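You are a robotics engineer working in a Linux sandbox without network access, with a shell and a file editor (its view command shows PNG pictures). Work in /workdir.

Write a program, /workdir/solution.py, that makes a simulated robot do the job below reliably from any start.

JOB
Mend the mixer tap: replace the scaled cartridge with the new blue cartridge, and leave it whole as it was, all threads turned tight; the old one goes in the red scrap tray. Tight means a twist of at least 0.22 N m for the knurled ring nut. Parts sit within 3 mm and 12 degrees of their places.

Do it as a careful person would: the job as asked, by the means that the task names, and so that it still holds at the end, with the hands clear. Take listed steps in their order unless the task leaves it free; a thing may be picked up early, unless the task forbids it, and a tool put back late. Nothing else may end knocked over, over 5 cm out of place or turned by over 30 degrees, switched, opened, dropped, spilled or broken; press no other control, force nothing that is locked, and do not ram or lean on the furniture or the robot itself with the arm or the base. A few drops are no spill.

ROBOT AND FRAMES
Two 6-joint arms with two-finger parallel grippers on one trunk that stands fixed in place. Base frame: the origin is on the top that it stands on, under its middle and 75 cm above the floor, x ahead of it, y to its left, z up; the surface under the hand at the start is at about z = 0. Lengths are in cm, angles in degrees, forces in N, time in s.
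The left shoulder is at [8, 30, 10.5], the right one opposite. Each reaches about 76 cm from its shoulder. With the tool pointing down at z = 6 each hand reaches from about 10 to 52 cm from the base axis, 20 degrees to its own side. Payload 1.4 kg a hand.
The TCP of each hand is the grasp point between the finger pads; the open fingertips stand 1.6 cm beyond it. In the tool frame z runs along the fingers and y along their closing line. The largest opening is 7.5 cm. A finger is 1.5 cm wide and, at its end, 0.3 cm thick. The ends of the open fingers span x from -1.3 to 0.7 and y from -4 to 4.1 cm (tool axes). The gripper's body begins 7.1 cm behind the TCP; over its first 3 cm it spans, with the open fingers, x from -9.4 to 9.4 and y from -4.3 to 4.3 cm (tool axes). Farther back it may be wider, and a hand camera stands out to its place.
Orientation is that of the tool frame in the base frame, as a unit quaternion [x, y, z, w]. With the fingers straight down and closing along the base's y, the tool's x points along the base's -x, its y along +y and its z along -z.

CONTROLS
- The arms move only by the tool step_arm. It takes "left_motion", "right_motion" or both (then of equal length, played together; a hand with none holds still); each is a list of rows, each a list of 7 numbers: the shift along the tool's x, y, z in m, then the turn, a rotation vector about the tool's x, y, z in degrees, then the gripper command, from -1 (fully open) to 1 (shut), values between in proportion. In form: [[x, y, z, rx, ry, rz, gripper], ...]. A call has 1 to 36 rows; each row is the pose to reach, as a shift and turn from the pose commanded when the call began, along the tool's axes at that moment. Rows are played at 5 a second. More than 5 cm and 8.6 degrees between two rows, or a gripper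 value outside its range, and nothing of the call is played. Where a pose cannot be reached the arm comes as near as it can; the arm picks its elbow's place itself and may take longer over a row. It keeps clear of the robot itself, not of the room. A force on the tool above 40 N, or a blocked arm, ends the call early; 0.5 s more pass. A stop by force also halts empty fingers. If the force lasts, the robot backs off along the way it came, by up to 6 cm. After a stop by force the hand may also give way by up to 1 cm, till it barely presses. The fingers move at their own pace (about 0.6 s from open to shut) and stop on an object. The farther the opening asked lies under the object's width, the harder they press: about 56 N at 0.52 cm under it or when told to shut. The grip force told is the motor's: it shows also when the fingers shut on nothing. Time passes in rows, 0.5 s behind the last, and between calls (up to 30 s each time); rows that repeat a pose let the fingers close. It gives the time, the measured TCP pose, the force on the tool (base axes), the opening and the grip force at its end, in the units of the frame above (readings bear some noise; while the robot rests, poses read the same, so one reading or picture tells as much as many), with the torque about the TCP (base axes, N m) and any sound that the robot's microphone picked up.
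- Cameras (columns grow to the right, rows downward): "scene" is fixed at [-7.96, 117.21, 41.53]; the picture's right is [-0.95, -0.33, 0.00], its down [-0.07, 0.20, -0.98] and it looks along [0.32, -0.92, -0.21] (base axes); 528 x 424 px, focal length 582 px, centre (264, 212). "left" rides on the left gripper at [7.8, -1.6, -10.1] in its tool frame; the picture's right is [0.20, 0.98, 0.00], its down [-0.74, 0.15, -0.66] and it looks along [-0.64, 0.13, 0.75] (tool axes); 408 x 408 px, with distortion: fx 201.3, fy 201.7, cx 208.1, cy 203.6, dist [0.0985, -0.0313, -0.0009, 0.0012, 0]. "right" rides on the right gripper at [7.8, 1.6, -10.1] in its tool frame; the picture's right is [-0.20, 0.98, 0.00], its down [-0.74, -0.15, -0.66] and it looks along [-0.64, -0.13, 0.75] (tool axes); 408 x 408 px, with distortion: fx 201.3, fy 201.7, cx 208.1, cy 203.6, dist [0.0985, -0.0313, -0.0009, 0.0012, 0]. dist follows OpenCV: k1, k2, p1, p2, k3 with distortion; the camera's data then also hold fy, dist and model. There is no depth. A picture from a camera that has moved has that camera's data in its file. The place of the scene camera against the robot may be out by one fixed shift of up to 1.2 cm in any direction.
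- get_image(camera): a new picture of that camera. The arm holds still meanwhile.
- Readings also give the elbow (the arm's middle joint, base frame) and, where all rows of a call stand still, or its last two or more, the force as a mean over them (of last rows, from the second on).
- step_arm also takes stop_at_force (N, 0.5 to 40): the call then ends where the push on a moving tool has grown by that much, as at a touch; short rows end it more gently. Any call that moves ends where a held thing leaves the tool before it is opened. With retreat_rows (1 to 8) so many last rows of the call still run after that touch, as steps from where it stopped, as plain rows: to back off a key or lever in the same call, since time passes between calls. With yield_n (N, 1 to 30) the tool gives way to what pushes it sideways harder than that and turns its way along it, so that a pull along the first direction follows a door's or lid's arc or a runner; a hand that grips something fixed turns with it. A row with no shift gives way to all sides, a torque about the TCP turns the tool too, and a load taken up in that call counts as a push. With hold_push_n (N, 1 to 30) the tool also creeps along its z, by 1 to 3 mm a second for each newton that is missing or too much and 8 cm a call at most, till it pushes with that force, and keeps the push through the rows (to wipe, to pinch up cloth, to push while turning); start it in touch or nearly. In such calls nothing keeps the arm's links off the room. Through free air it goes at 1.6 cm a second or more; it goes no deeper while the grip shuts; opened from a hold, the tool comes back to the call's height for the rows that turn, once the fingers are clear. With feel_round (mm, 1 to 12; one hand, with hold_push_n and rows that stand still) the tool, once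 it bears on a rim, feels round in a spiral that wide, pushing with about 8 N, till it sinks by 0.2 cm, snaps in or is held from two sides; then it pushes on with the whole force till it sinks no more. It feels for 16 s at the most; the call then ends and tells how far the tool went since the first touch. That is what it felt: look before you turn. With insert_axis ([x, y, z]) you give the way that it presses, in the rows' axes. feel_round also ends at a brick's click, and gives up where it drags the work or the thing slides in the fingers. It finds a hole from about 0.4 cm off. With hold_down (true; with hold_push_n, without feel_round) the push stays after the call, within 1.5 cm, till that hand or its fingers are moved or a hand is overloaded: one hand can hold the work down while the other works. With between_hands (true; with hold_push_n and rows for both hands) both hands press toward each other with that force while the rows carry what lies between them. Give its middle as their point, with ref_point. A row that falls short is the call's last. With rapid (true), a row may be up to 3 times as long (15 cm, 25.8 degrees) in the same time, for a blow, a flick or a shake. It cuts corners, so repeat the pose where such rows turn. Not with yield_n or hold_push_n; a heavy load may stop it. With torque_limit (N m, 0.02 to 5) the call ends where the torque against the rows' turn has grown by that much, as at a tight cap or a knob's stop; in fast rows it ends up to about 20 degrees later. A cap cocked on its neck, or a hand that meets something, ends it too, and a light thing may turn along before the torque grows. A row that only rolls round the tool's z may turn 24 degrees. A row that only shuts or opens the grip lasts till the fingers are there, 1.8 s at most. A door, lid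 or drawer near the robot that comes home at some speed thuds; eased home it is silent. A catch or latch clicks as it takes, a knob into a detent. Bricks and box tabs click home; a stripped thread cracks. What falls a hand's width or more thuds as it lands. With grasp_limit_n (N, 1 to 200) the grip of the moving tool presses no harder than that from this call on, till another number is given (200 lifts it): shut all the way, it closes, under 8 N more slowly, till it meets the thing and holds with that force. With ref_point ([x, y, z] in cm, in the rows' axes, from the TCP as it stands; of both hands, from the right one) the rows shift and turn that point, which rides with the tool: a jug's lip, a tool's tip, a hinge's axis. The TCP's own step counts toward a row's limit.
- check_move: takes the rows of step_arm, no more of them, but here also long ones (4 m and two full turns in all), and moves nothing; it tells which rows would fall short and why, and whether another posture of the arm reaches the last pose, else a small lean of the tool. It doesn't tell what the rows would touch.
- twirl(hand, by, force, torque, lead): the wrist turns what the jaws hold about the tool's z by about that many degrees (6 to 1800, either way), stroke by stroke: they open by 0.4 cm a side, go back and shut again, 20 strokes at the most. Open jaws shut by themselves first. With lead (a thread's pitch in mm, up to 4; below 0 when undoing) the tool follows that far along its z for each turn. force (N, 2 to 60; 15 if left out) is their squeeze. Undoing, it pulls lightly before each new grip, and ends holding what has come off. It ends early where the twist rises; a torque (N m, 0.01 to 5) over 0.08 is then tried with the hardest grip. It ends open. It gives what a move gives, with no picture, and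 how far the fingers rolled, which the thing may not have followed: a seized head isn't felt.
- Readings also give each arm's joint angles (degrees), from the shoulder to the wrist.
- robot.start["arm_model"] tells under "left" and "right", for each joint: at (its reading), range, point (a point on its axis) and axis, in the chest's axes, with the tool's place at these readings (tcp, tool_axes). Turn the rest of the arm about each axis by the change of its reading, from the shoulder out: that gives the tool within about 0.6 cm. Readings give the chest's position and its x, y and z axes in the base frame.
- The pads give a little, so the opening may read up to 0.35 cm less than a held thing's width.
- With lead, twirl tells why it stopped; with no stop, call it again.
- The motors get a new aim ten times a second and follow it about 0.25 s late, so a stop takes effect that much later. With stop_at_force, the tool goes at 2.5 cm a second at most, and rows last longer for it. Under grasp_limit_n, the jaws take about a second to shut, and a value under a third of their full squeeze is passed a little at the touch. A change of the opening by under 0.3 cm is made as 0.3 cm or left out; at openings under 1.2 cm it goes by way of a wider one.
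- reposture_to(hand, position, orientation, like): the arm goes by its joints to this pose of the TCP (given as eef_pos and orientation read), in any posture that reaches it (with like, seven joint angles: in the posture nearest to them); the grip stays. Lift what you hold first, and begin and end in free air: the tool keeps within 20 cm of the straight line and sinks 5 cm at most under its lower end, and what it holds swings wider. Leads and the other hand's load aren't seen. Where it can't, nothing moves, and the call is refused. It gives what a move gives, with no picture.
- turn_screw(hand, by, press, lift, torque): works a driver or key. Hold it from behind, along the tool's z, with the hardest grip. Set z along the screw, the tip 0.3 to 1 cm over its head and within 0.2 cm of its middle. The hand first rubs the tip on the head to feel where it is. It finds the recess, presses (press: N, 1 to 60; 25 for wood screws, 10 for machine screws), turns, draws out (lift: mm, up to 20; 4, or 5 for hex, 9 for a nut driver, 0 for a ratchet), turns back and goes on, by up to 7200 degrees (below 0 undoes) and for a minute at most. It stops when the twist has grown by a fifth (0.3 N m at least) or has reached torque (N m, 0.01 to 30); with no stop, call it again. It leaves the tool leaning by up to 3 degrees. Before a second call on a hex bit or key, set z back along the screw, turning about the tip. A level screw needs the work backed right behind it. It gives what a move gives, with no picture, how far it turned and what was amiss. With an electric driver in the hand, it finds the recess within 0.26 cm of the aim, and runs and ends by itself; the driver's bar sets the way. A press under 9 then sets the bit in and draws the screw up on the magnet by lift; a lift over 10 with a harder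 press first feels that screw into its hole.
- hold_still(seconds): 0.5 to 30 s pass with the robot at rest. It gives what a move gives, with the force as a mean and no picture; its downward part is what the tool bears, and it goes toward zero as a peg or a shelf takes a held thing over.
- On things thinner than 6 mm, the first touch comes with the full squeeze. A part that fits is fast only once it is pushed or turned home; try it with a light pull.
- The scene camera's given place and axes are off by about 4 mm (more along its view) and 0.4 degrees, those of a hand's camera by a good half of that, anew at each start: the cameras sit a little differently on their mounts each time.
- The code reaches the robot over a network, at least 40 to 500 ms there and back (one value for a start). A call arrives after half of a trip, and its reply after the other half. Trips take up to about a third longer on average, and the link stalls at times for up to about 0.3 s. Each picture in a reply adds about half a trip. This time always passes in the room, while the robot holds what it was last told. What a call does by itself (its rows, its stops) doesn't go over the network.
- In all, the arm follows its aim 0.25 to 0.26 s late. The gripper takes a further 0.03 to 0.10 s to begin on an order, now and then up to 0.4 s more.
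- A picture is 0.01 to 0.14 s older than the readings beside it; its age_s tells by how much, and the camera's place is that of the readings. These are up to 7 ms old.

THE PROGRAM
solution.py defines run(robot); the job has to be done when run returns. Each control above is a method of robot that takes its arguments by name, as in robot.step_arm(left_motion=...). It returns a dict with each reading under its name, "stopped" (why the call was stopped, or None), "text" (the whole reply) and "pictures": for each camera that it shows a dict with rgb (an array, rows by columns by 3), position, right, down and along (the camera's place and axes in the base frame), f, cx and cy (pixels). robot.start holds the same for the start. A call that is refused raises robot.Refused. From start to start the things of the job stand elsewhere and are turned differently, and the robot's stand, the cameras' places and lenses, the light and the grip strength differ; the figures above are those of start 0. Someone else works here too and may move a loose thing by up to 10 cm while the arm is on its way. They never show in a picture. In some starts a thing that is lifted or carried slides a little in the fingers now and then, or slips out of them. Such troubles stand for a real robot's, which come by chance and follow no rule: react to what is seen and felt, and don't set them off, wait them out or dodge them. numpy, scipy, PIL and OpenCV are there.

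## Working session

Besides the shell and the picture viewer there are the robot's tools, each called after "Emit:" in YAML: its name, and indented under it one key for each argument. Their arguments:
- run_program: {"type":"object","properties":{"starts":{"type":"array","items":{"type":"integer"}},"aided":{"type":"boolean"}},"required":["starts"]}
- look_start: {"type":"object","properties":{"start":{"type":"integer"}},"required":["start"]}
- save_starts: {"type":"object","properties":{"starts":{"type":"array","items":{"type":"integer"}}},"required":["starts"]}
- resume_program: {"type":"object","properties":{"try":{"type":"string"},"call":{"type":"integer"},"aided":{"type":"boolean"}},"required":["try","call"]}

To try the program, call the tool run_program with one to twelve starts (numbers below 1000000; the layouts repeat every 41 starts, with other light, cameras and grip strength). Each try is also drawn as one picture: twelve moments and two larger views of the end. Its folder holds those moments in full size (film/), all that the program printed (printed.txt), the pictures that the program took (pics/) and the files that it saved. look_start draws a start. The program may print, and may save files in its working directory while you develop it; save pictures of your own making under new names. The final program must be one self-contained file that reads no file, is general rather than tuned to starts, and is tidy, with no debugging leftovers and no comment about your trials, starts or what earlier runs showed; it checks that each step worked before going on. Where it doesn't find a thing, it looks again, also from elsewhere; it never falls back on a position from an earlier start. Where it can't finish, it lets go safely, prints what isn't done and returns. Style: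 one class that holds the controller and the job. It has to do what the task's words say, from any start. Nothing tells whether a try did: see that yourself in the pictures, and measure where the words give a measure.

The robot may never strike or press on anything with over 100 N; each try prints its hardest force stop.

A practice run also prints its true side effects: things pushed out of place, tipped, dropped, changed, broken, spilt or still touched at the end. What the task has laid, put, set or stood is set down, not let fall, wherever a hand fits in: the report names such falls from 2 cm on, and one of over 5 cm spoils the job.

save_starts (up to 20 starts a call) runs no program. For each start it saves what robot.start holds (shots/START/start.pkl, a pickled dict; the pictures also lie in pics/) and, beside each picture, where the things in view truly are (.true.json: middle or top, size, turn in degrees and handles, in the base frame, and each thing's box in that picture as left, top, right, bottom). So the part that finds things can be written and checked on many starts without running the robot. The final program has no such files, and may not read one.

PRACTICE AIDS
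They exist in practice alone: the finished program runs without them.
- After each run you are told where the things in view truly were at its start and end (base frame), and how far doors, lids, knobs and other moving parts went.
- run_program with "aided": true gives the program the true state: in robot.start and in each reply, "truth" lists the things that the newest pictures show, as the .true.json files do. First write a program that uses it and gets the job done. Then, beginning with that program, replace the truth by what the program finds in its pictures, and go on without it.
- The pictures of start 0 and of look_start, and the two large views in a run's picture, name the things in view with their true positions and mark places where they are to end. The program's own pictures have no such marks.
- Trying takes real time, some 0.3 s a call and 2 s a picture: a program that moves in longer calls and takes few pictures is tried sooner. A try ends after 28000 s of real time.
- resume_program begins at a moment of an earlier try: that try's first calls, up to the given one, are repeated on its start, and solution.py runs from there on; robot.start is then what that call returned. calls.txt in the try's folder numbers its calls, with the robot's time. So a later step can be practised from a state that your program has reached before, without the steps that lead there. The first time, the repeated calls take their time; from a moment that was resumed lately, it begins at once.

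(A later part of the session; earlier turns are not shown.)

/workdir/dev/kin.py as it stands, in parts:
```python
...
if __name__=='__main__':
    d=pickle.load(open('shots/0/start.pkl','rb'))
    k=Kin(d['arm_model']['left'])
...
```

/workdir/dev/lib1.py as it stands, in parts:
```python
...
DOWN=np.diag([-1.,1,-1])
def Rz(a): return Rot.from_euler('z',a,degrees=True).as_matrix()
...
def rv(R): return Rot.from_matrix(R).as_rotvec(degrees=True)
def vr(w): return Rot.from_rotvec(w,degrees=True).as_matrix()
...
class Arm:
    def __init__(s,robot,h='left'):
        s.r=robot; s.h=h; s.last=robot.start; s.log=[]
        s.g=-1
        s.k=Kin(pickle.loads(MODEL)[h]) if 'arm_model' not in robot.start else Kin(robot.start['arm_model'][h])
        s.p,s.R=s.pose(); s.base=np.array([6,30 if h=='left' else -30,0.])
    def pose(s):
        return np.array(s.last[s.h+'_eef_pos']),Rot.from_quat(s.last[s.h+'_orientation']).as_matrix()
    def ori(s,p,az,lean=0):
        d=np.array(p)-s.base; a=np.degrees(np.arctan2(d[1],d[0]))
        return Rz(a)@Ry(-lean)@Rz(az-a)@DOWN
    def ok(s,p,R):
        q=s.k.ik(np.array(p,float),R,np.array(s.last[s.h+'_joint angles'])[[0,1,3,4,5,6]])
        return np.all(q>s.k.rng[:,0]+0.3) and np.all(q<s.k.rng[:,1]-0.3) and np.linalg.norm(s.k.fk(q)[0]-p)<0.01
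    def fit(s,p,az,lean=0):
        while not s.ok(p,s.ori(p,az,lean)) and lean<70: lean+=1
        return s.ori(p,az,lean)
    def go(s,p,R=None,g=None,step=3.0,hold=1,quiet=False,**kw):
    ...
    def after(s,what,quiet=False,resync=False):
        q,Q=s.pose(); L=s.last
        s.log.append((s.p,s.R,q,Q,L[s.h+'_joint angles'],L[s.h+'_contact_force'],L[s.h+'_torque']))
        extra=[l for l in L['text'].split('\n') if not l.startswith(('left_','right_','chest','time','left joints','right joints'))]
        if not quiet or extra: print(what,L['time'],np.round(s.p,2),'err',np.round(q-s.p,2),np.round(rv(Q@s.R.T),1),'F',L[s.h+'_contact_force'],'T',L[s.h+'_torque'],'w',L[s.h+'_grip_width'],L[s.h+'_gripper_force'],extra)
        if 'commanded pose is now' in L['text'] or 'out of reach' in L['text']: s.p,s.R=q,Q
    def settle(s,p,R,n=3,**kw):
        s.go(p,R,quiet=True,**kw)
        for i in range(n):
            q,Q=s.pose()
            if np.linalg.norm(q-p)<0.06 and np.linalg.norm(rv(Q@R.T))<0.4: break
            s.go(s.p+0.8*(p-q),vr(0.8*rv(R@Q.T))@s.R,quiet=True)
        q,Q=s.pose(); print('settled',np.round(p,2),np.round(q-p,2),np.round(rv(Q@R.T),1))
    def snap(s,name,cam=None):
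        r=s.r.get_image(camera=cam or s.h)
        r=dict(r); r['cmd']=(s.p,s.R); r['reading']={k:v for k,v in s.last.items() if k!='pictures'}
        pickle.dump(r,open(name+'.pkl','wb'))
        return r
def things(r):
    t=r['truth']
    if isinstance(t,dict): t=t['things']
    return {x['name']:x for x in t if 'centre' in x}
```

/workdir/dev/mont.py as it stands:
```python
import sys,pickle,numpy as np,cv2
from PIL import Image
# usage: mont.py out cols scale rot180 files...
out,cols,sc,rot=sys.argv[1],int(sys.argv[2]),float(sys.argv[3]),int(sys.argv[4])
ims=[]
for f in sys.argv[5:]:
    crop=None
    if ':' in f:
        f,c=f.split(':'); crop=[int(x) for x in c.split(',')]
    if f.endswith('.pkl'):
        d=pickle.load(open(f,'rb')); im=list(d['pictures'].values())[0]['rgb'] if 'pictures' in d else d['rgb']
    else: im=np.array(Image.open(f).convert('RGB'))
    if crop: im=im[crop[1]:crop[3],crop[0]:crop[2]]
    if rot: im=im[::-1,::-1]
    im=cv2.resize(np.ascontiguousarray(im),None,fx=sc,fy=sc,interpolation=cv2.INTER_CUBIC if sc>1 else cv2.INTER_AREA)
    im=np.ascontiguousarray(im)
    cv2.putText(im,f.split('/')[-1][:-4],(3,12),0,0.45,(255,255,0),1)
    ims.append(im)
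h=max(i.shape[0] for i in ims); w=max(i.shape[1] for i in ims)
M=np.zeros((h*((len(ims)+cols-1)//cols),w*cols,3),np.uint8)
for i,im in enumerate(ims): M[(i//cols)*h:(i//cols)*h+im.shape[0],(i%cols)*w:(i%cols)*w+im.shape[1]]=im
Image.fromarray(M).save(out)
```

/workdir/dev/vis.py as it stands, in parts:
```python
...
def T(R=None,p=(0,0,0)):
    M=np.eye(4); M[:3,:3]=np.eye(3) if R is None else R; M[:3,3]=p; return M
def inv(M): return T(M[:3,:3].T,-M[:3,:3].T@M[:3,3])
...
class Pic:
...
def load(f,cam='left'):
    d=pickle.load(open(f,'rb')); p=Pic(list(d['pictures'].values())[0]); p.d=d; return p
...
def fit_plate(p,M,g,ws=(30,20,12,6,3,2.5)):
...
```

```bash
cd /workdir; cat > dev/mk.sh <<'E'
#!/bin/bash
# mk.sh body.py : builds an exploratory solution.py
cd /workdir
python3 - <<'P' > solution.py
import pickle
m=pickle.load(open('shots/0/start.pkl','rb'))['arm_model']
print('MODEL=',repr(pickle.dumps(m)))
P
cat dev/lib1.py >> solution.py; grep -v '^from lib1' dev/vis.py >> solution.py; cat dev/ex0.py $1 >> solution.py
E
chmod +x dev/mk.sh
cat > dev/ex0.py <<'E'
np.set_printoptions(suppress=True,precision=2,linewidth=200)
G=np.array([8.5,-10.05,6.9,1.1,0.05])
class Ex(Arm):
    def look(s,name,ws=(20,12,6,3,2.5)):
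        r=s.snap(name); p=Pic(r['pictures']['left'])
        M,o,res=fit_plate(p,inv(p.T)@s.E,G,ws); s.E=p.T@M
        print('look',name,len(o[0]),s.E[:3,3],rv(s.E[:3,:3]))
        s.tr(r)
        return r
    def tr(s,r):
        print('   ','; '.join(f"{n[:9]} {t['centre']} y{t['yaw']} t{t['tilt']}" for n,t in things(r).items() if 'board' not in n and 'tray' not in n and 'leaf' not in n))
    def at(s,z,az,x=0,y=0):
        H=s.E@T(Rz(90+az))@T(DOWN,[x,y,z]); return H[:3,3],H[:3,:3]
    def lean(s,p,R,extra=0):
        d=p-s.base; ax=np.array([d[1],-d[0],0]); ax/=np.linalg.norm(ax)
        for k in range(70):
            if s.ok(p,vr(ax*k)@R): break
        return vr(ax*(k+extra))@R
    def to(s,z,az,x=0,y=0,extra=0,settle=0,**kw):
        p,R=s.at(z,az,x,y); R=s.lean(p,R,extra)
        if settle: s.settle(p,R,settle,**kw)
        else: s.go(p,R,**kw)
    def grip(s,g,n=4,**kw): s.go(s.p,s.R,g=g,hold=n,**kw)
    def views(s,name,z=17):
        for i,(az,x,zz) in enumerate([(0,-1,z),(-45,0,z-1),(-90,0,z-1),(-120,-2,z),(-60,-4,z-2),(0,-4,z-2)]):
            s.to(zz,az,x,quiet=True); s.snap(f'{name}{i}')
        s.to(z,0,quiet=True)
    def park(s,xy,h,name):
        p=np.array([*xy,14.]); s.go([*xy,17.],s.fit([*xy,17.],0,0),quiet=True); s.go([*xy,1.1+h+1.2],vr([-1,-2,0])@DOWN); s.snap(name+'_hov')
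        for k in range(4): s.go(s.p-[0,0,0.5])
        s.grip(-1); s.go(s.p+[0,0,4]); s.tr(s.snap(name+'_put')); s.go([*xy,17.],s.fit([*xy,17.],0,0),quiet=True)
def W(w): return float(np.clip(1-2*w/7.5,-1,1))
E
cat > dev/e1.py <<'E'
def run(robot):
    a=Ex(robot)
    a.E=T(Rz(-64),[32,15.8,0])
    a.go([39,30,19],a.ori([39,30,19],0,12))
    a.to(18,0,-3); a.look('l0',(30,20,12,6,3))
    a.to(17,0,settle=1); a.look('l1')
    a.to(13.6,0,settle=2); a.look('l2'); a.to(13.6,0,settle=2)
    a.grip(1); a.look('lev_g')
    for k in range(6): a.go(a.p+[0,0,0.5],a.lean(a.p+[0,0,0.5],a.R))
    a.tr(a.snap('lev_up'))
    a.to(18,0); a.tr(a.snap('lev_up2'))
    a.park([29,53],1.7,'lev')
    a.to(18,0,-1); a.views('nolev')
    a.to(15,0,settle=1); a.look('c0'); a.grip(W(4.5))
    a.to(12.6,0,settle=2); a.look('c1'); a.to(12.6,0,settle=2)
    a.grip(1,grasp_limit_n=25); a.look('col_g')
    for k in range(7): a.go(a.p+[0,0,0.5],a.lean(a.p+[0,0,0.5],a.R))
    a.tr(a.snap('col_up'))
    a.to(18,0); a.tr(a.snap('col_up2'))
    a.park([34,47],1.8,'col')
    a.to(18,0,-1); a.views('nocol')
    a.to(14,0,settle=1); a.look('d0')
    a.to(10.4,0,settle=2); a.look('d1'); a.to(10.4,0,settle=2)
    a.grip(1,grasp_limit_n=40); a.look('dom_g')
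    for k in range(5): a.go(a.p+[0,0,0.5],a.lean(a.p+[0,0,0.5],a.R))
    a.tr(a.snap('dom_up'))
    a.to(16,0); a.tr(a.snap('dom_up2'))
    a.to(18,0)
    a.park([25,45],1.9,'dom')
    a.to(18,0,-1); a.views('nodom')
    pickle.dump(a.E,open('E.pkl','wb'))
    print('.\n'*1200)
E
dev/mk.sh dev/e1.py
```

```text
(no output)
```

Emit:
run_program:
  starts: [0]
  aided: true

```text
start 0: the program ran to its end; ended at 192 s after 143 calls; force stops 0; side effects: none; picture: runs/005_start0/film.png
truly, at the start (base frame, cm): mixer tap middle [30.4, 15.0, 4.9], turned -64.0 degrees; blue cartridge middle [36.5, 39.3, 4.5], turned -102.0 degrees; red collar ring middle [32.0, 15.8, 11.2], turned -64.0 degrees; dome cover middle [32.0, 15.8, 9.6], turned -64.0 degrees; mixer lever middle [29.5, 14.6, 13.2], turned -64.0 degrees; red scrap tray top [30.2, -8.5, 0.4], turned -78.0 degrees; mixer tap leaflet middle [56.8, 15.6, 13.3], turned -91.0 degrees; spare parts board middle [31.1, 46.5, 0.6], turned -102.0 degrees; red scrap tray middle [30.2, -8.5, 1.1], turned -78.0 degrees
truly, at the end (base frame, cm): mixer tap middle [30.5, 15.0, 4.9], turned -64.0 degrees; blue cartridge middle [36.8, 37.1, 4.5], turned -90.0 degrees; red collar ring middle [33.4, 46.0, 1.6], turned -89.0 degrees; knurled ring nut middle [32.0, 15.8, 9.5], turned -64.0 degrees; dome cover middle [24.5, 43.9, 2.2], turned -88.0 degrees; mixer lever middle [25.9, 51.4, 2.3], turned -90.0 degrees; scaled cartridge middle [31.8, 15.7, 10.1], turned -64.0 degrees; red scrap tray top [30.2, -8.5, 0.4], turned -78.0 degrees; mixer tap leaflet middle [56.8, 15.6, 13.3], turned -91.0 degrees; red scrap tray middle [30.2, -8.5, 1.1], turned -78.0 degrees; spare parts board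 middle [31.1, 46.5, 0.6], turned -102.0 degrees
err [ 0.11 -0.05  0.08] [-0.4  0.  -0.5] F [-3.8, 1.9, -4.3] T [-0.04, -0.01, -0.03] w 7.47 0.0 []
.
.
.
.
.
.
.
.
.
.
.
.
.
.
.
.
.
.
.
.
.
.
.
.
.
.
.
.
.
.
.
.
.
.
.
.
.
.
.
.
.
.
.
.
.
.
.
.
.
.
.
.
.
.
.
.
.
.
.
.
.
.
.
.
.
.
.
.
.
.
.
.
.
.
.
.
.
.
.
.
.
.
.
.
.
.
.
.
.
.
.
.
.
.
.
.
.
.
.
.
.
.
.
.
.
.
.
.
.
.
.
.
.
.
.
.
.
.
.
.
.
.
.
.
.
.
.
.
.
.
.
.
.
.
.
.
.
.
.
.
.
.
.
.
.
.
.
.
.
.
.
.
.
.
.
.
.
.
.
.
.
.
.
.
.
.
.
.
.
.
.
.
.
.
.
.
.
.
.
.
.
.
.
.
.
.
.
.
.
.
.
.
.
.
.
.
.
.
.
.
.
.
.
.
.
.
.
.
.
.
.
.
.
.
.
.
.
.
.
.
.
.
.
.
.
.
.
.
.
.
.
.
.
.
.
.
.
.
.
.
.
.
.
.
.
.
.
.
.
.
.
.
.
.
.
.
.
.
.
.
.
.
.
.
.
.
.
.
.
.
.
.
.
.
.
.
.
.
.
.
.
.
.
.
.
.
.
.
.
.
.
.
.
.
.
.
.
.
.
.
.
.
.
.
.
.
.
.
.
.
.
.
.
.
.
.
.
.
.
.
.
.
.
.
.
.
.
.
.
.
.
.
.
.
.
.
.
.
.
.
.
.
.
.
.
.
.
.
.
.
.
.
.
.
.
.
.
.
.
.
.
.
.
.
.
.
.
.
.
.
.
.
.
.
.
.
.
.
.
.
.
.
.
.
.
.
.
.
.
.
.
.
.
.
.
.
.
.
.
.
.
.
.
.
.
.
.
.
.
.
.
.
.
.
.
.
.
.
.
.
.
.
.
.
.
.
.
.
.
.
.
.
.
.
.
.
.
.
.
.
.
.
.
.
.
.
.
.
.
.
.
.
.
.
.
.
.
.
.
.
.
.
.
.
.
.
.
.
.
.
.
.
.
.
.
.
.
.
.
.
.
.
.
.
.
.
.
.
.
.
.
.
.
.
.
.
.
.
.
.
.
.
.
.
.
.
.
.
.
.
.
.
.
.
.
.
.
.
.
.
.
.
.
.
.
.
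.
.
.
.
.
.
.
.
.
.
.
.
.
.
.
.
.
.
.
.
.
.
.
.
.
.
.
.
.
.
.
.
.
.
.
.
.
.
.
.
.
.
.
.
.
.
.
.
.
.
.
.
.
.
.
.
.
.
.
.
.
.
.
.
.
.
.
.
.
.
.
.
.
.
.
.
.
.
.
.
.
.
.
.
.
.
.
.
.
.
.
.
.
.
.
.
.
.
.
.
.
.
.
.
.
.
.
.
.
.
.
.
.
.
.
.
.
.
.
.
.
.
.
.
.
.
.
.
.
.
.
.
.
.
.
.
.
.
.
.
.
.
.
.
.
.
.
.
.
.
.
.
.
.
.
.
.
.
.
.
.
.
.
.
.
.
.
.
.
.
.
.
.
.
.
.
.
.
.
.
.
.
.
.
.
.
.
.
.
.
.
.
.
.
.
.
.
.
.
.
.
.
.
.
.
.
.
.
.
.
.
.
.
.
.
.
.
.
.
.
.
.
.
.
.
.
.
.
.
.
.
.
.
.
.
.
.
.
.
.
.
.
.
.
.
.
.
.
.
.
.
.
.
.
.
.
.
.
.
.
.
.
.
.
.
.
.
.
.
.
.
.
.
.
.
.
.
.
.
.
.
.
.
.
.
.
.
.
.
.
.
.
.
.
.
.
.
.
.
.
.
.
.
.
.
.
.
.
.
.
.
.
.
.
.
.
.
.
.
.
.
.
.
.
.
.
.
.
.
.
.
.
.
.
.
.
.
.
.
.
.
.
.
.
.
.
.
.
.
.
.
.
.
.
.
.
.
.
.
.
.
.
.
.
.
.
.
.
.
.
.
.
.
.
.
.
.
.
.
.
.
.
.
.
.
.
.
.
.
.
.
.
.
.
.
.
.
.
.
.
.
.
.
.
.
.
.
.
.
.
.
.
.
.
.
.
.
.
.
.
.
.
.
.
.
.
.
.
.
.
.
.
.
.
.
.
.
.
.
.
.
.
.
.
.
.
.
.
.
.
.
.
.
.
.
.
.
.
.
.
.
.
.
.
.
.
.
.
.
.
.
.
.
.
.
.
.
.
.
.
.
.
.
.
.
.
.
.
.
.
.
.
.
.
.
.
.
.
.
.
.
.
.
.
.
.
.
.
.
.
.
.
.
.
.
.
.
.
.
.
.
.
.
.
.
.
.
.
.
.
.
.
.
.
.
.
.
.
.
.
.
.
.
.
.
.
.
.
.
.
.
.
.
.
.
.
.
.
.
.
.
.
.
.
.
.
.
.
.
.
.
.
.
.
.
.
.
.
.
.
.
.
.
.
.
.
.
.
.
.
.
.
.
.
.
.
.
.
.
.
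.
.
.
.
.
.
.
.
.
.
.
.
.
.
.
.
.
.
.
.
.
.
.
.
.
.
.
.
.
.
.
.
.
.
.
.
.
.
.
.
.
.
.
.
.
.
.
.
.
.
.
.
.
.
.
.
.
.
.
.
.
.
.
.
.
.
.
.
.
.
.
.
.
.
```

```bash
cd /workdir; grep -v '^\.$' runs/005_start0/printed.txt | cut -c1-200
```

```text
go 1.5 [39. 30. 19.] err [ 0.08 -0.11 -0.25] [-0.4  0.2  0.3] F [0.6, -0.9, -3.2] T [-0.06, -0.06, 0.05] w 7.51 0.1 []
go 3.9 [29.3  14.48 18.  ] err [ 0.18  0.23 -0.17] [ 0.3 -0.2 -0.7] F [5.0, -1.3, 1.9] T [0.01, -0.06, -0.03] w 7.51 0.0 []
look l0 129 [32.95 14.49  0.25] [ -0.42  -2.66 -66.3 ]
    mixer tap [30.4, 15.0, 4.9] y-64.0 t0; blue cart [36.5, 39.3, 4.5] y-102.0 t0; red colla [32.0, 15.8, 11.2] y-64.0 t0; dome cove [32.0, 15.8, 9.6] y-64.0 t0; mixer lev [29.5, 14.6, 13.2] y-64.0 t0
settled [32.39 15.   17.23] [ 0.17 -0.04 -0.02] [ 0.1  0.  -0. ]
look l1 105 [33.2  14.82  0.02] [ -0.37  -1.83 -65.82]
    mixer tap [30.4, 15.0, 4.9] y-64.0 t0; blue cart [36.5, 39.3, 4.5] y-102.0 t0; red colla [32.0, 15.8, 11.2] y-64.0 t0; dome cove [32.0, 15.8, 9.6] y-64.0 t0; mixer lev [29.5, 14.6, 13.2] y-64.0 t0
settled [32.91 15.11 13.62] [ 0.03 -0.11 -0.05] [-0.   0.1 -0. ]
look l2 92 [32.96 14.87 -0.05] [  0.04  -1.8  -66.08]
    mixer tap [30.4, 15.0, 4.9] y-64.0 t0; blue cart [36.5, 39.3, 4.5] y-102.0 t0; red colla [32.0, 15.8, 11.2] y-64.0 t0; dome cove [32.0, 15.8, 9.6] y-64.0 t0; mixer lev [29.5, 14.6, 13.2] y-64.0 t0
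settled [32.61 15.08 13.54] [ 0.01 -0.03  0.04] [ 0.2 -0.1 -0.1]
go 17.9 [32.77 15.13 13.62] err [-0.26  0.17 -0.04] [ 0.5  0.9 -0.4] F [-5.4, 2.5, 0.5] T [-0.25, -0.13, -0.05] w 3.7 55.9 []
look lev_g 95 [33.01 14.8  -0.02] [  0.08  -2.16 -66.08]
    mixer tap [30.4, 15.0, 4.9] y-64.0 t0; blue cart [36.5, 39.3, 4.5] y-102.0 t0; red colla [32.0, 15.8, 11.2] y-64.0 t0; dome cove [32.0, 15.8, 9.6] y-64.0 t0; mixer lev [29.5, 14.6, 13.2] y-64.0 t0
go 19.7 [32.77 15.13 14.12] err [-0.28  0.13 -0.43] [ 0.7  1.2 -0.4] F [-11.5, 4.7, -13.2] T [-0.59, -0.55, 0.04] w 3.7 56.3 []
go 20.9 [32.77 15.13 14.62] err [-0.2   0.17 -0.2 ] [ 0.6  0.9 -0.4] F [0.9, -0.5, -2.3] T [0.03, -0.06, -0.04] w 3.7 55.9 ['heard: pop']
go 22.2 [32.77 15.13 15.12] err [-0.22  0.17 -0.28] [ 0.7  0.8 -0.4] F [-1.2, 1.7, -3.5] T [-0.01, -0.06, -0.01] w 3.7 56.1 []
go 23.4 [32.77 15.13 15.62] err [ 0.19  0.04 -0.17] [ 0.2 -0.3 -0.3] F [-3.0, 1.0, -3.5] T [0.02, -0.08, -0.01] w 3.7 55.9 []
go 24.7 [32.77 15.13 16.12] err [ 0.14  0.12 -0.15] [ 0.2 -0.3 -0.1] F [-3.0, 1.1, -3.2] T [0.02, -0.06, -0.03] w 3.7 55.9 []
go 25.9 [32.77 15.13 16.62] err [ 0.15  0.11 -0.11] [ 0.1 -0.5 -0.1] F [-5.3, 2.2, -4.5] T [0.0, -0.07, -0.03] w 3.7 55.8 []
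    mixer tap [30.5, 15.0, 4.9] y-64.0 t0; blue cart [36.5, 39.3, 4.5] y-102.0 t0; red colla [32.0, 15.7, 11.2] y-64.0 t0; dome cove [32.0, 15.8, 9.6] y-64.0 t0; mixer lev [29.9, 14.4, 16.1] y-64.0 t2
go 27.6 [32.46 15.13 17.97] err [ 0.19  0.12 -0.05] [ 0.2 -0.7  0. ] F [-4.8, 2.6, -5.0] T [0.06, -0.15, -0.02] w 3.7 55.7 []
    mixer tap [30.5, 15.0, 4.9] y-64.0 t0; blue cart [36.5, 39.3, 4.5] y-102.0 t0; red colla [32.0, 15.7, 11.2] y-64.0 t0; dome cove [32.0, 15.8, 9.6] y-64.0 t0; mixer lev [29.7, 14.4, 17.5] y-64.0 t2
go 33.7 [29. 53.  4.] err [-0.26 -0.07  0.04] [0.3 0.4 0.2] F [0.1, -0.5, 1.3] T [-0.01, 0.07, 0.02] w 3.7 55.5 []
go 35.6 [29.  53.   3.5] err [-0.15  0.01  0.09] [0.3 0.3 0.2] F [0.2, 0.3, 1.1] T [-0.02, 0.04, 0.07] w 3.7 55.8 []
go 36.8 [29. 53.  3.] err [-0.22  0.01  0.03] [0.1 0.3 0.3] F [1.4, 0.1, 3.4] T [0.05, -0.01, 0.0] w 3.7 55.8 []
go 38.1 [29.  53.   2.5] err [-0.2  -0.02  0.42] [0.2 0.3 0.3] F [3.4, 1.7, 12.4] T [0.11, 0.02, -0.01] w 3.7 55.8 []
go 39.3 [29. 53.  2.] err [-0.21 -0.04  0.81] [0.5 0.4 0.3] F [3.4, 0.3, 20.7] T [0.21, 0.04, -0.01] w 3.7 56.1 []
go 41.3 [29. 53.  2.] err [-0.3 -1.6  1. ] [-3.1  0.2  0.7] F [6.2, -7.3, 25.0] T [0.62, 0.1, -0.16] w 7.4 0.1 []
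go 42.8 [29. 53.  6.] err [-0.11 -0.2  -0.38] [-0.5 -0.3  0.6] F [1.3, -0.4, -2.7] T [0.0, -0.06, 0.05] w 7.51 0.0 []
    mixer tap [30.5, 15.0, 4.9] y-64.0 t0; blue cart [36.5, 39.3, 4.5] y-102.0 t0; red colla [32.0, 15.7, 11.2] y-64.0 t0; dome cove [32.0, 15.8, 9.6] y-64.0 t0; mixer lev [25.9, 51.4, 2.3] y-90.0 t0
go 48.7 [31.55 14.73 17.95] err [ 0.01 -0.01  0.1 ] [-0.4 -0.3 -0.6] F [-4.2, 2.7, -3.1] T [-0.04, -0.02, -0.04] w 7.51 0.0 []
settled [32.55 15.08 14.97] [-0.07 -0.05  0.01] [-0.   0.1  0.2]
look c0 105 [32.99 14.76  0.07] [  0.13  -2.73 -66.38]
    mixer tap [30.5, 15.0, 4.9] y-64.0 t0; blue cart [36.5, 39.3, 4.5] y-102.0 t0; red colla [32.0, 15.7, 11.2] y-64.0 t0; dome cove [32.0, 15.8, 9.6] y-64.0 t0; mixer lev [25.9, 51.4, 2.3] y-90.0 t0;
go 70.8 [32.75 14.96 15.  ] err [-0.02 -0.    0.02] [0.1 0.1 0.6] F [-5.2, 1.2, -2.7] T [-0.01, -0.02, 0.06] w 4.51 0.0 []
settled [32.5  15.04 12.66] [ 0.04  0.11 -0.05] [-0.1 -0.2 -0.3]
look c1 90 [32.98 14.92  0.01] [  0.09  -2.39 -65.95]
    mixer tap [30.5, 15.0, 4.9] y-64.0 t0; blue cart [36.5, 39.3, 4.5] y-102.0 t0; red colla [32.0, 15.7, 11.2] y-64.0 t0; dome cove [32.0, 15.8, 9.6] y-64.0 t0; mixer lev [25.9, 51.4, 2.3] y-90.0 t0;
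settled [32.55 15.18 12.6 ] [ 0.06  0.05 -0.02] [0.  0.1 0.3]
go 81.7 [32.53 15.06 12.67] err [-0.11  0.23 -0.14] [ 0.4  0.1 -0.2] F [0.2, -0.5, 0.2] T [0.03, -0.04, -0.01] w 2.48 21.9 []
look col_g 97 [32.91 14.84  0.03] [  0.1   -2.6  -66.11]
    mixer tap [30.5, 15.0, 4.9] y-64.0 t0; blue cart [36.5, 39.3, 4.5] y-102.0 t0; red colla [31.9, 15.7, 11.2] y-64.0 t0; dome cove [32.0, 15.8, 9.6] y-64.0 t0; mixer lev [25.9, 51.4, 2.3] y-90.0 t0;
go 83.4 [32.53 15.06 13.17] err [-0.05  0.21 -0.26] [ 0.3 -0.1 -0.2] F [-1.3, 0.6, -2.3] T [0.02, -0.04, -0.03] w 2.48 22.0 []
go 84.7 [32.53 15.06 13.67] err [-0.03  0.25 -0.18] [ 0.4 -0.  -0. ] F [-1.0, 0.3, -1.9] T [0.02, -0.04, -0.06] w 2.48 21.8 []
go 86.0 [32.53 15.06 14.17] err [ 0.12  0.19 -0.11] [ 0.3 -0.5 -0. ] F [-5.1, 1.3, -3.5] T [0.05, -0.04, -0.04] w 2.48 21.1 []
go 87.2 [32.53 15.06 14.67] err [ 0.1   0.19 -0.13] [ 0.3 -0.5 -0. ] F [-3.7, 1.3, -2.1] T [0.09, -0.02, -0.06] w 2.48 21.2 []
go 88.4 [32.53 15.06 15.17] err [ 0.04  0.18 -0.14] [ 0.3 -0.4 -0.2] F [-3.8, 1.6, -2.1] T [0.02, -0.06, -0.01] w 2.48 21.3 []
go 89.7 [32.53 15.06 15.67] err [ 0.01  0.2  -0.06] [ 0.2 -0.6 -0. ] F [-4.7, 2.5, -2.9] T [0.03, -0.03, -0.04] w 2.48 21.2 []
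go 90.9 [32.53 15.06 16.17] err [-0.    0.17 -0.15] [ 0.3 -0.5 -0.2] F [-3.6, 1.1, -2.5] T [0.06, -0.06, -0.04] w 2.48 21.4 []
    mixer tap [30.5, 15.0, 4.9] y-64.0 t0; blue cart [36.5, 39.3, 4.5] y-102.0 t0; red colla [32.1, 15.7, 14.7] y-64.0 t1; dome cove [32.0, 15.8, 9.6] y-64.0 t0; mixer lev [25.9, 51.4, 2.3] y-90.0 t0;
go 92.6 [32.24 15.24 18.01] err [ 0.15  0.09 -0.12] [ 0.2 -0.3  0.5] F [-1.9, 0.4, -2.8] T [0.05, -0.02, 0.07] w 2.48 22.1 []
    mixer tap [30.5, 15.0, 4.9] y-64.0 t0; blue cart [36.5, 39.3, 4.5] y-102.0 t0; red colla [31.9, 15.8, 16.6] y-64.0 t1; dome cove [32.0, 15.8, 9.6] y-64.0 t0; mixer lev [25.9, 51.4, 2.3] y-90.0 t0;
go 98.5 [34.  47.   4.1] err [-0.09 -0.01  0.21] [0.4 0.2 0.6] F [0.4, 0.1, 2.5] T [0.0, 0.07, 0.04] w 2.48 22.0 []
go 100.2 [34.  47.   3.6] err [-0.06  0.09  0.18] [0.4 0.3 0.5] F [-0.2, -0.4, 2.5] T [0.02, 0.04, 0.01] w 2.48 21.3 []
go 101.4 [34.  47.   3.1] err [-0.12  0.05  0.13] [0.4 0.2 0.5] F [0.2, -0.9, 2.8] T [0.04, 0.08, 0.06] w 2.48 21.3 []
go 102.7 [34.  47.   2.6] err [-0.24  0.03  0.24] [0.3 0.4 0.5] F [5.6, 0.2, 8.5] T [0.03, 0.16, 0.01] w 2.48 21.1 []
go 103.9 [34.  47.   2.1] err [-0.25 -0.01  0.61] [0.3 0.2 0.5] F [4.1, 1.2, 15.6] T [0.02, 0.13, 0.05] w 2.48 21.6 []
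go 106.1 [34.  47.   2.1] err [-0.25 -1.96  0.92] [-5.  -0.3  1.2] F [2.2, -9.5, 22.7] T [0.57, 0.0, -0.21] w 7.4 0.1 []
go 107.6 [34.  47.   6.1] err [ 0.13 -0.12 -0.25] [-0.4 -0.2  0.5] F [4.7, 1.9, 0.2] T [-0.04, -0.07, 0.06] w 7.51 0.0 []
    mixer tap [30.5, 15.0, 4.9] y-64.0 t0; blue cart [36.8, 37.1, 4.5] y-90.0 t0; red colla [33.4, 46.0, 1.6] y-89.0 t0; dome cove [32.0, 15.8, 9.6] y-64.0 t0; mixer lev [25.9, 51.4, 2.3] y-90.0 t0
go 113.1 [31.33 14.83 17.99] err [-0.11 -0.31  0.1 ] [-0.3  0.  -0.7] F [-4.3, 2.1, -2.8] T [-0.07, -0.01, -0.02] w 7.51 0.0 []
settled [32.39 15.15 14.02] [-0.03 -0.01 -0.07] [0.1 0.2 0.4]
look d0 101 [33.02 14.81  0.1 ] [ -0.05  -2.42 -66.14]
    mixer tap [30.5, 15.0, 4.9] y-64.0 t0; blue cart [36.8, 37.1, 4.5] y-90.0 t0; red colla [33.4, 46.0, 1.6] y-89.0 t0; dome cove [32.0, 15.8, 9.6] y-64.0 t0; mixer lev [25.9, 51.4, 2.3] y-90.0 t0; s
settled [32.68 15.04 10.49] [ 0.03  0.05 -0.09] [ 0.  -0.   0.2]
look d1 83 [32.86 14.99 -0.07] [  0.06  -2.48 -65.92]
    mixer tap [30.5, 15.0, 4.9] y-64.0 t0; blue cart [36.8, 37.1, 4.5] y-90.0 t0; red colla [33.4, 46.0, 1.6] y-89.0 t0; dome cove [32.0, 15.8, 9.6] y-64.0 t0; mixer lev [25.9, 51.4, 2.3] y-90.0 t0; s
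settled [32.5  15.21 10.33] [-0.09  0.03 -0.03] [0.1 0.1 0.1]
go 144.3 [32.63 15.12 10.45] err [-0.17  0.22 -0.12] [0.5 0.6 0.1] F [-5.6, 1.3, 0.0] T [-0.03, -0.05, -0.02] w 4.48 33.9 []
look dom_g 86 [32.84 14.97 -0.03] [  0.14  -2.94 -66.05]
    mixer tap [30.5, 15.0, 4.9] y-64.0 t0; blue cart [36.8, 37.1, 4.5] y-90.0 t0; red colla [33.4, 46.0, 1.6] y-89.0 t0; dome cove [32.0, 15.8, 9.6] y-64.0 t0; mixer lev [25.9, 51.4, 2.3] y-90.0 t0; s
go 146.0 [32.63 15.12 10.95] err [-0.11  0.23 -0.2 ] [0.5 0.6 0.1] F [-2.0, -0.1, -3.4] T [0.01, -0.04, -0.01] w 4.48 34.2 ['heard: pop']
go 147.3 [32.63 15.12 11.45] err [-0.16  0.2  -0.26] [0.5 0.6 0. ] F [-0.2, 0.0, -3.3] T [0.02, -0.03, 0.02] w 4.48 34.1 []
go 148.5 [32.63 15.12 11.95] err [-0.16  0.15 -0.26] [0.6 0.6 0. ] F [-0.9, 0.7, -2.5] T [0.02, -0.02, -0.01] w 4.48 34.1 []
go 149.8 [32.63 15.12 12.45] err [ 0.07  0.13 -0.28] [0.3 0.2 0. ] F [0.6, -1.0, -2.6] T [0.03, -0.04, -0.01] w 4.48 33.6 []
go 151.0 [32.63 15.12 12.95] err [ 0.06  0.14 -0.3 ] [ 0.3 -0.1  0. ] F [-1.0, 0.2, -2.9] T [0.01, -0.05, -0.04] w 4.48 33.5 []
    mixer tap [30.5, 15.0, 4.9] y-64.0 t0; blue cart [36.8, 37.1, 4.5] y-90.0 t0; red colla [33.4, 46.0, 1.6] y-89.0 t0; knurled r [32.0, 15.8, 9.5] y-64.0 t0; dome cove [32.3, 15.7, 11.9] y-64.0 t1; 
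go 152.9 [32.16 15.36 15.95] err [ 0.14  0.15 -0.14] [ 0.1 -0.3  0.2] F [3.1, -1.1, 0.3] T [0.0, -0.07, 0.03] w 4.48 34.0 []
    mixer tap [30.5, 15.0, 4.9] y-64.0 t0; blue cart [36.8, 37.1, 4.5] y-90.0 t0; red colla [33.4, 46.0, 1.6] y-89.0 t0; knurled r [32.0, 15.8, 9.5] y-64.0 t0; dome cove [31.9, 15.9, 15.1] y-64.0 t1; 
go 154.7 [32.08 15.41 17.95] err [0.05 0.18 0.01] [-0.  -0.7  0.2] F [-5.0, 1.9, -3.3] T [0.04, -0.08, 0.06] w 4.48 33.9 []
go 160.0 [25.  45.   4.2] err [-0.25  0.07  0.17] [0.3 0.7 0.3] F [0.0, 0.3, 1.4] T [0.04, 0.07, 0.04] w 4.48 33.5 []
go 161.6 [25.  45.   3.7] err [-0.19  0.08  0.17] [0.4 0.4 0.3] F [-0.7, -0.5, 2.1] T [0.04, 0.06, 0.01] w 4.48 34.1 []
go 162.9 [25.  45.   3.2] err [-0.25  0.09  0.23] [0.4 0.4 0.3] F [-0.4, -0.7, 1.3] T [0.02, 0.07, 0.02] w 4.48 34.3 []
go 164.1 [25.  45.   2.7] err [-0.26  0.06  0.31] [0.3 0.6 0.3] F [1.5, -0.3, 7.9] T [0.05, 0.06, 0.02] w 4.48 34.0 []
go 165.3 [25.  45.   2.2] err [-0.3   0.01  0.62] [0.4 0.7 0.3] F [1.8, -0.9, 20.7] T [0.28, 0.03, -0.02] w 4.48 33.6 []
go 167.4 [25.  45.   2.2] err [-0.37 -1.19  0.78] [-2.8  0.4  0.8] F [4.4, -7.6, 25.6] T [0.71, 0.04, -0.2] w 7.36 0.1 []
go 168.8 [25.  45.   6.2] err [ 0.14 -0.1  -0.21] [-0.3 -0.2  0.7] F [0.5, 0.8, -2.0] T [-0.04, -0.07, 0.06] w 7.47 0.0 []
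    mixer tap [30.5, 15.0, 4.9] y-64.0 t0; blue cart [36.8, 37.1, 4.5] y-90.0 t0; red colla [33.4, 46.0, 1.6] y-89.0 t0; dome cove [24.5, 43.9, 2.2] y-88.0 t0; mixer lev [25.9, 51.4, 2.3] y-90.0 t0
go 174.4 [31.17 15.01 17.92] err [ 0.11 -0.05  0.08] [-0.4  0.  -0.5] F [-3.8, 1.9, -4.3] T [-0.04, -0.01, -0.03] w 7.47 0.0 []
```

```bash
cd /workdir; R=runs/005_start0; python3 dev/mont.py dev/a.png 4 2.6 1 $R/nolev{0,2}.pkl:130,40,290,220 $R/nocol{2,4}.pkl:130,40,290,220 $R/nodom{0,2,3,4}.pkl:130,40,290,220
```

```text
(no output)
```

View /workdir/dev/a.png

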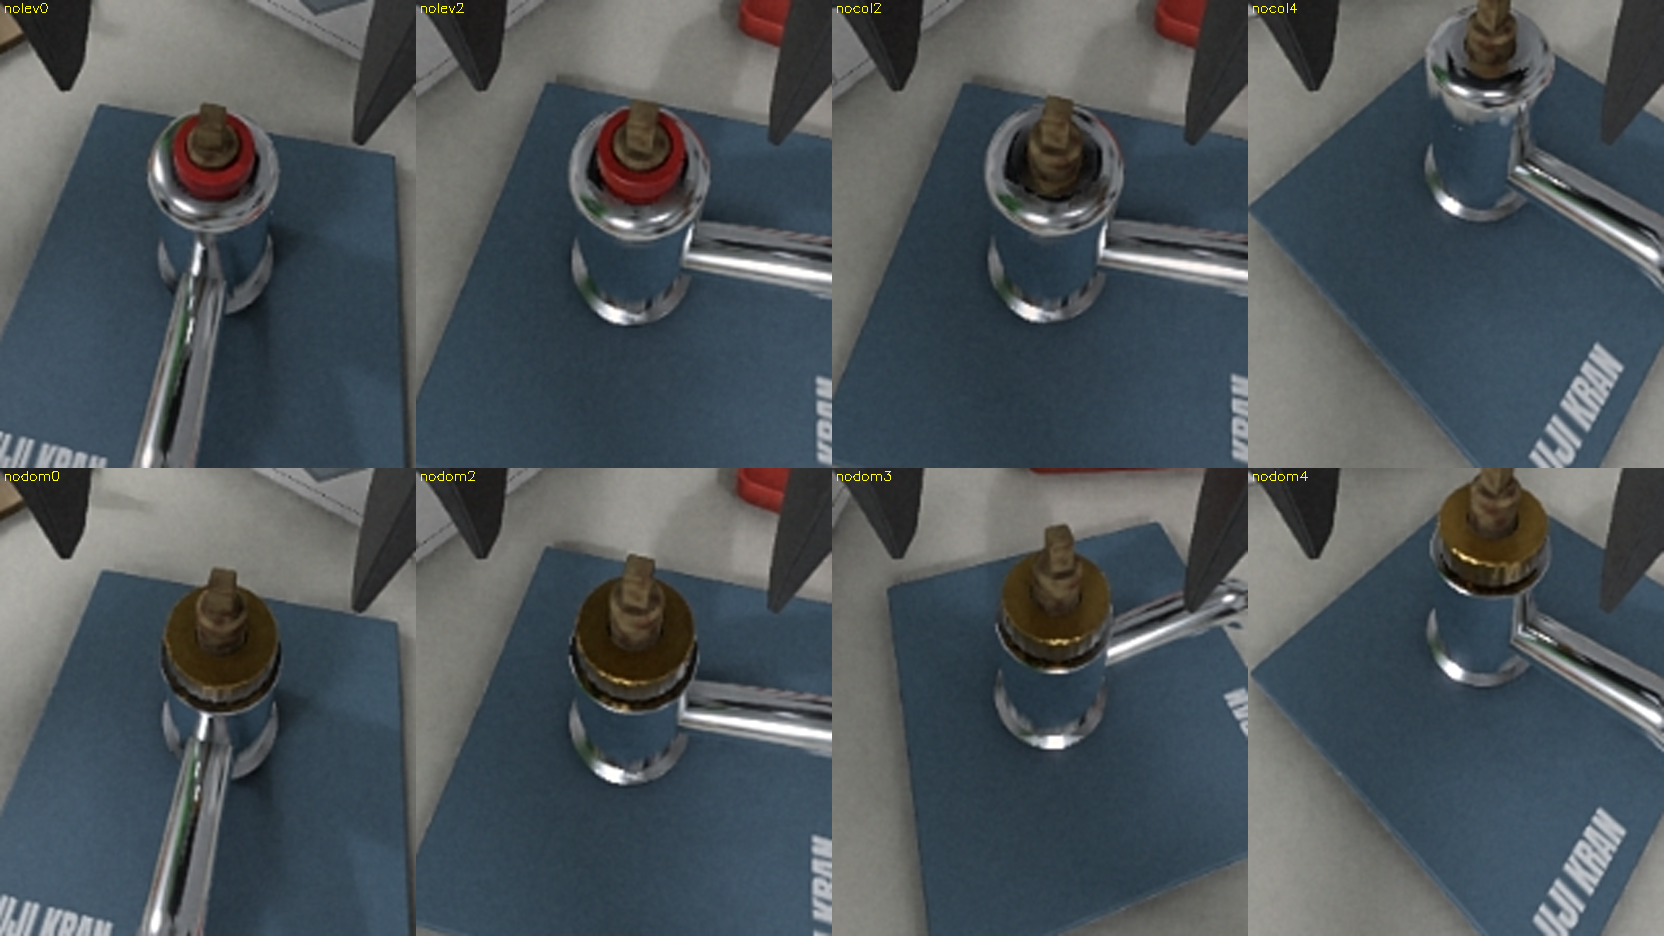

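```bash
cd /workdir; R=runs/005_start0; python3 dev/mont.py dev/a.png 3 2.2 1 $R/{lev_up,col_up,dom_up2,lev_put,col_put,dom_put}.pkl:90,30,330,260; python3 - <<'E'
import pickle
d=pickle.load(open('runs/005_start0/nodom0.pkl','rb'))
for t in d['truth']: print({k:v for k,v in t.items() if 'box' not in k})
E
tail -1 runs/005_start0/calls.txt
```

```text
{'name': 'mixer tap', 'centre': [30.5, 15.0, 4.9], 'size': [17.0, 17.4, 9.7], 'yaw': -64.0, 'tilt': 0, 'foot_top_z': [0.0, 9.7]}
{'name': 'blue cartridge', 'centre': [36.8, 37.1, 4.5], 'size': [2.5, 2.8, 6.8], 'yaw': -90.0, 'tilt': 0, 'foot_top_z': [1.1, 8.0]}
{'name': 'red collar ring', 'centre': [33.4, 46.0, 1.6], 'size': [2.6, 2.7, 0.9], 'yaw': -89.0, 'tilt': 0, 'foot_top_z': [1.1, 2.0]}
{'name': 'knurled ring nut', 'centre': [32.0, 15.8, 9.5], 'size': [3.9, 4.0, 1.4], 'yaw': -64.0, 'tilt': 0, 'foot_top_z': [8.8, 10.1]}
{'name': 'dome cover', 'centre': [24.5, 43.9, 2.2], 'size': [4.6, 4.6, 2.2], 'yaw': -88.0, 'tilt': 0, 'foot_top_z': [1.1, 3.4]}
{'name': 'mixer lever', 'centre': [25.9, 51.4, 2.3], 'size': [3.8, 9.4, 2.4], 'yaw': -90.0, 'tilt': 0, 'foot_top_z': [1.1, 3.6]}
{'name': 'scaled cartridge', 'centre': [31.8, 15.7, 10.1], 'size': [2.5, 2.8, 6.8], 'yaw': -64.0, 'tilt': 0, 'foot_top_z': [6.7, 13.5]}
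{'name': 'red scrap tray', 'top': [30.2, -8.5, 0.4], 'size': [14.2, 14.2], 'yaw': -78.0}
{'name': 'mixer tap leaflet', 'centre': [56.8, 15.6, 13.3], 'size': [42.0, 19.3, 26.5], 'yaw': -91.0, 'tilt': 0, 'foot_top_z': [0.0, 26.5]}
{'name': 'red scrap tray', 'centre': [30.2, -8.5, 1.1], 'size': [15.0, 15.0, 2.2], 'yaw': -78.0, 'tilt': 0, 'foot_top_z': [0.0, 2.2]}
{'name': 'spare parts board', 'centre': [31.1, 46.5, 0.6], 'size': [22.0, 24.0, 1.1], 'yaw': -102.0, 'tilt': 0, 'foot_top_z': [0.0, 1.1]}
143 191.7 s step_arm
```

View /workdir/dev/a.png

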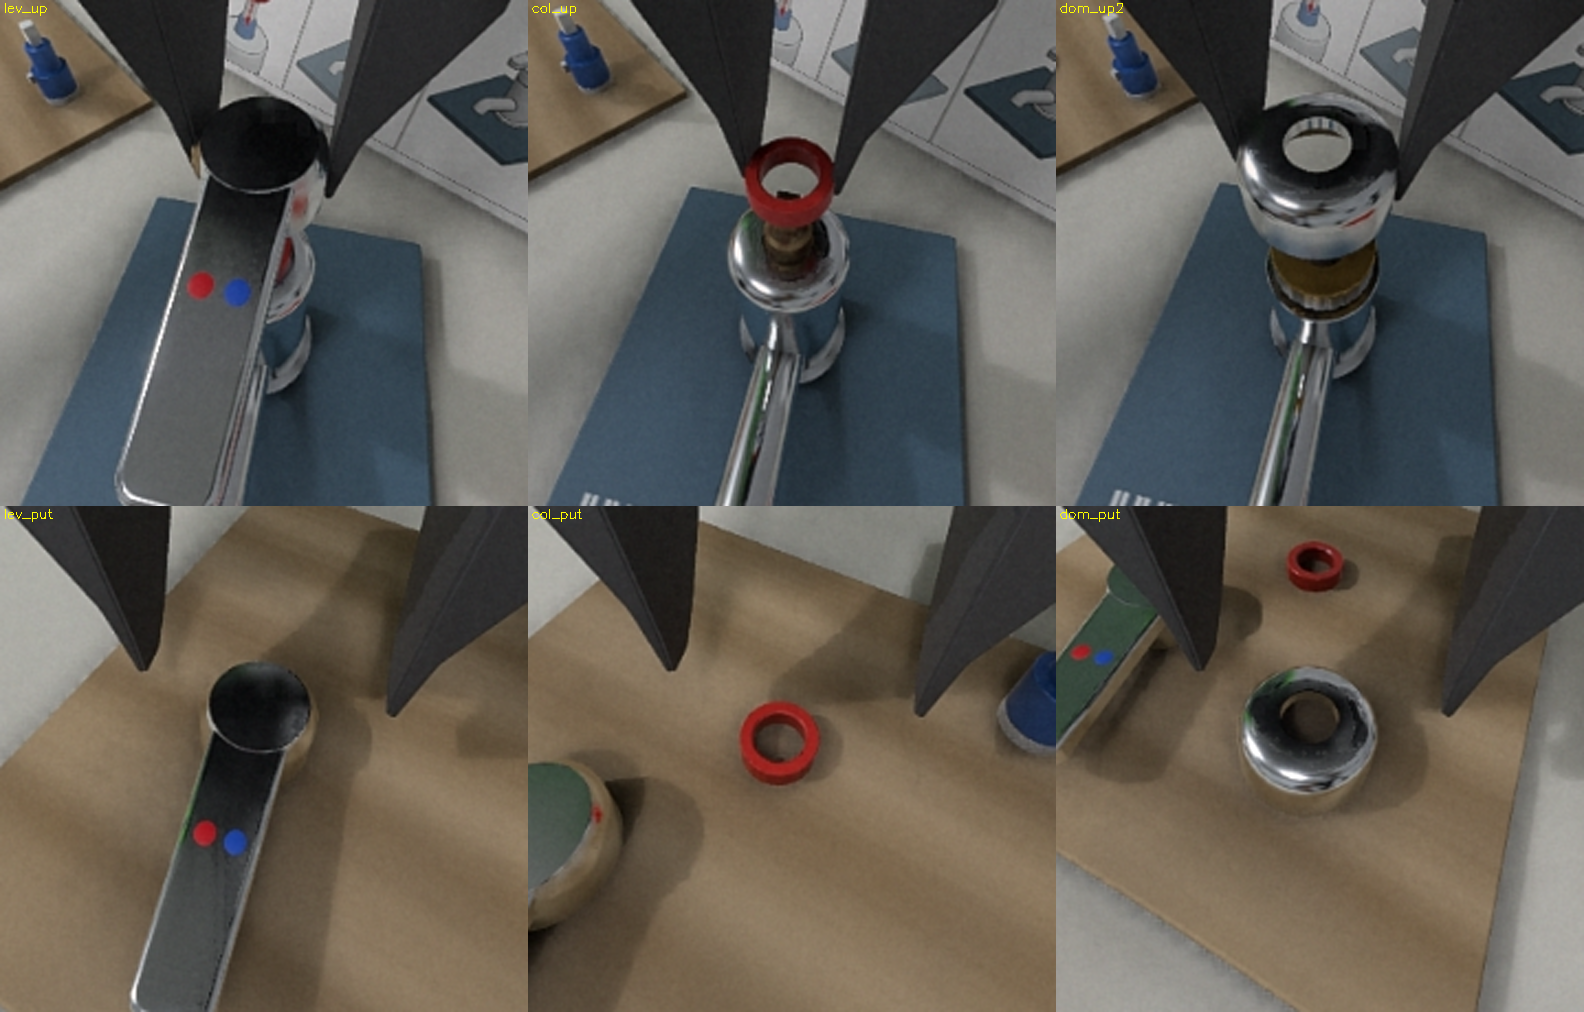

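```bash
cd /workdir; cat >> dev/ex0.py <<'E'
_L=open('log.txt','w')
def print(*a):
    _L.write(' '.join(str(x) for x in a)+'\n'); _L.flush()
def put(a,xy,h,name,R=None):
    R=vr([-1,-2,0])@DOWN if R is None else R
    a.go([*xy,17.],a.fit([*xy,17.],0,0),quiet=True); a.go([*xy,h+1.5],R,quiet=True); a.snap(name+'_hov')
    for k in range(10):
        a.go(a.p-[0,0,0.3],quiet=True)
        if a.last['left_contact_force'][2]>6.5: break
    a.after('touch'); a.go(a.p+[0,0,0.3]); a.grip(W(a.last['left_grip_width']+1.2)); a.go(a.p+[0,0,4]); a.tr(a.snap(name+'_put')); a.go([*xy,17.],a.fit([*xy,17.],0,0),g=-1,quiet=True)
E
cat > dev/e2.py <<'E'
def run(robot):
    a=Ex(robot)
    a.E=T(vr([0.14,-2.7,-66.05]),[32.84,14.97,-0.03])
    a.to(14,0,settle=1); a.look('n0'); a.grip(W(5.5))
    a.to(10.5,0,settle=2); a.look('n1'); a.to(10.5,0,settle=2)
    for k in range(3):
        a.last=robot.twirl(hand='left',by=-720,force=30,lead=-1.5,torque=1.0); a.after('twirl'); a.p,a.R=a.pose()
        a.tr(a.snap(f'tw{k}'))
        if a.last['left_gripper_force']>5: break
E
dev/mk.sh dev/e2.py
```

```text
(no output)
```

Emit:
resume_program:
  try: "005_start0"
  call: 143
  aided: true

```text
start 0: the program ran to its end; ended at 423 s after 17 calls; force stops 0; side effects: none; picture: runs/006_start0/film.png
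truly, at the start (base frame, cm): mixer tap middle [30.4, 15.0, 4.9], turned -64.0 degrees; blue cartridge middle [36.5, 39.3, 4.5], turned -102.0 degrees; red collar ring middle [32.0, 15.8, 11.2], turned -64.0 degrees; dome cover middle [32.0, 15.8, 9.6], turned -64.0 degrees; mixer lever middle [29.5, 14.6, 13.2], turned -64.0 degrees; red scrap tray top [30.2, -8.5, 0.4], turned -78.0 degrees; mixer tap leaflet middle [56.8, 15.6, 13.3], turned -91.0 degrees; spare parts board middle [31.1, 46.5, 0.6], turned -102.0 degrees; red scrap tray middle [30.2, -8.5, 1.1], turned -78.0 degrees
truly, at the end (base frame, cm): mixer tap middle [30.5, 15.0, 4.9], turned -64.0 degrees; blue cartridge middle [36.8, 37.1, 4.5], turned -90.0 degrees; red collar ring middle [33.4, 46.0, 1.6], turned -89.0 degrees; knurled ring nut middle [32.0, 15.8, 9.7], turned -180.0 degrees; dome cover middle [24.5, 43.9, 2.2], turned -88.0 degrees; mixer lever middle [25.9, 51.4, 2.3], turned -90.0 degrees; scaled cartridge middle [31.8, 15.7, 10.1], turned -64.0 degrees; red scrap tray top [30.2, -8.5, 0.4], turned -78.0 degrees; mixer tap leaflet middle [56.8, 15.6, 13.3], turned -91.0 degrees; red scrap tray middle [30.2, -8.5, 1.1], turned -78.0 degrees; spare parts board middle [31.1, 46.5, 0.6], turned -102.0 degrees
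```

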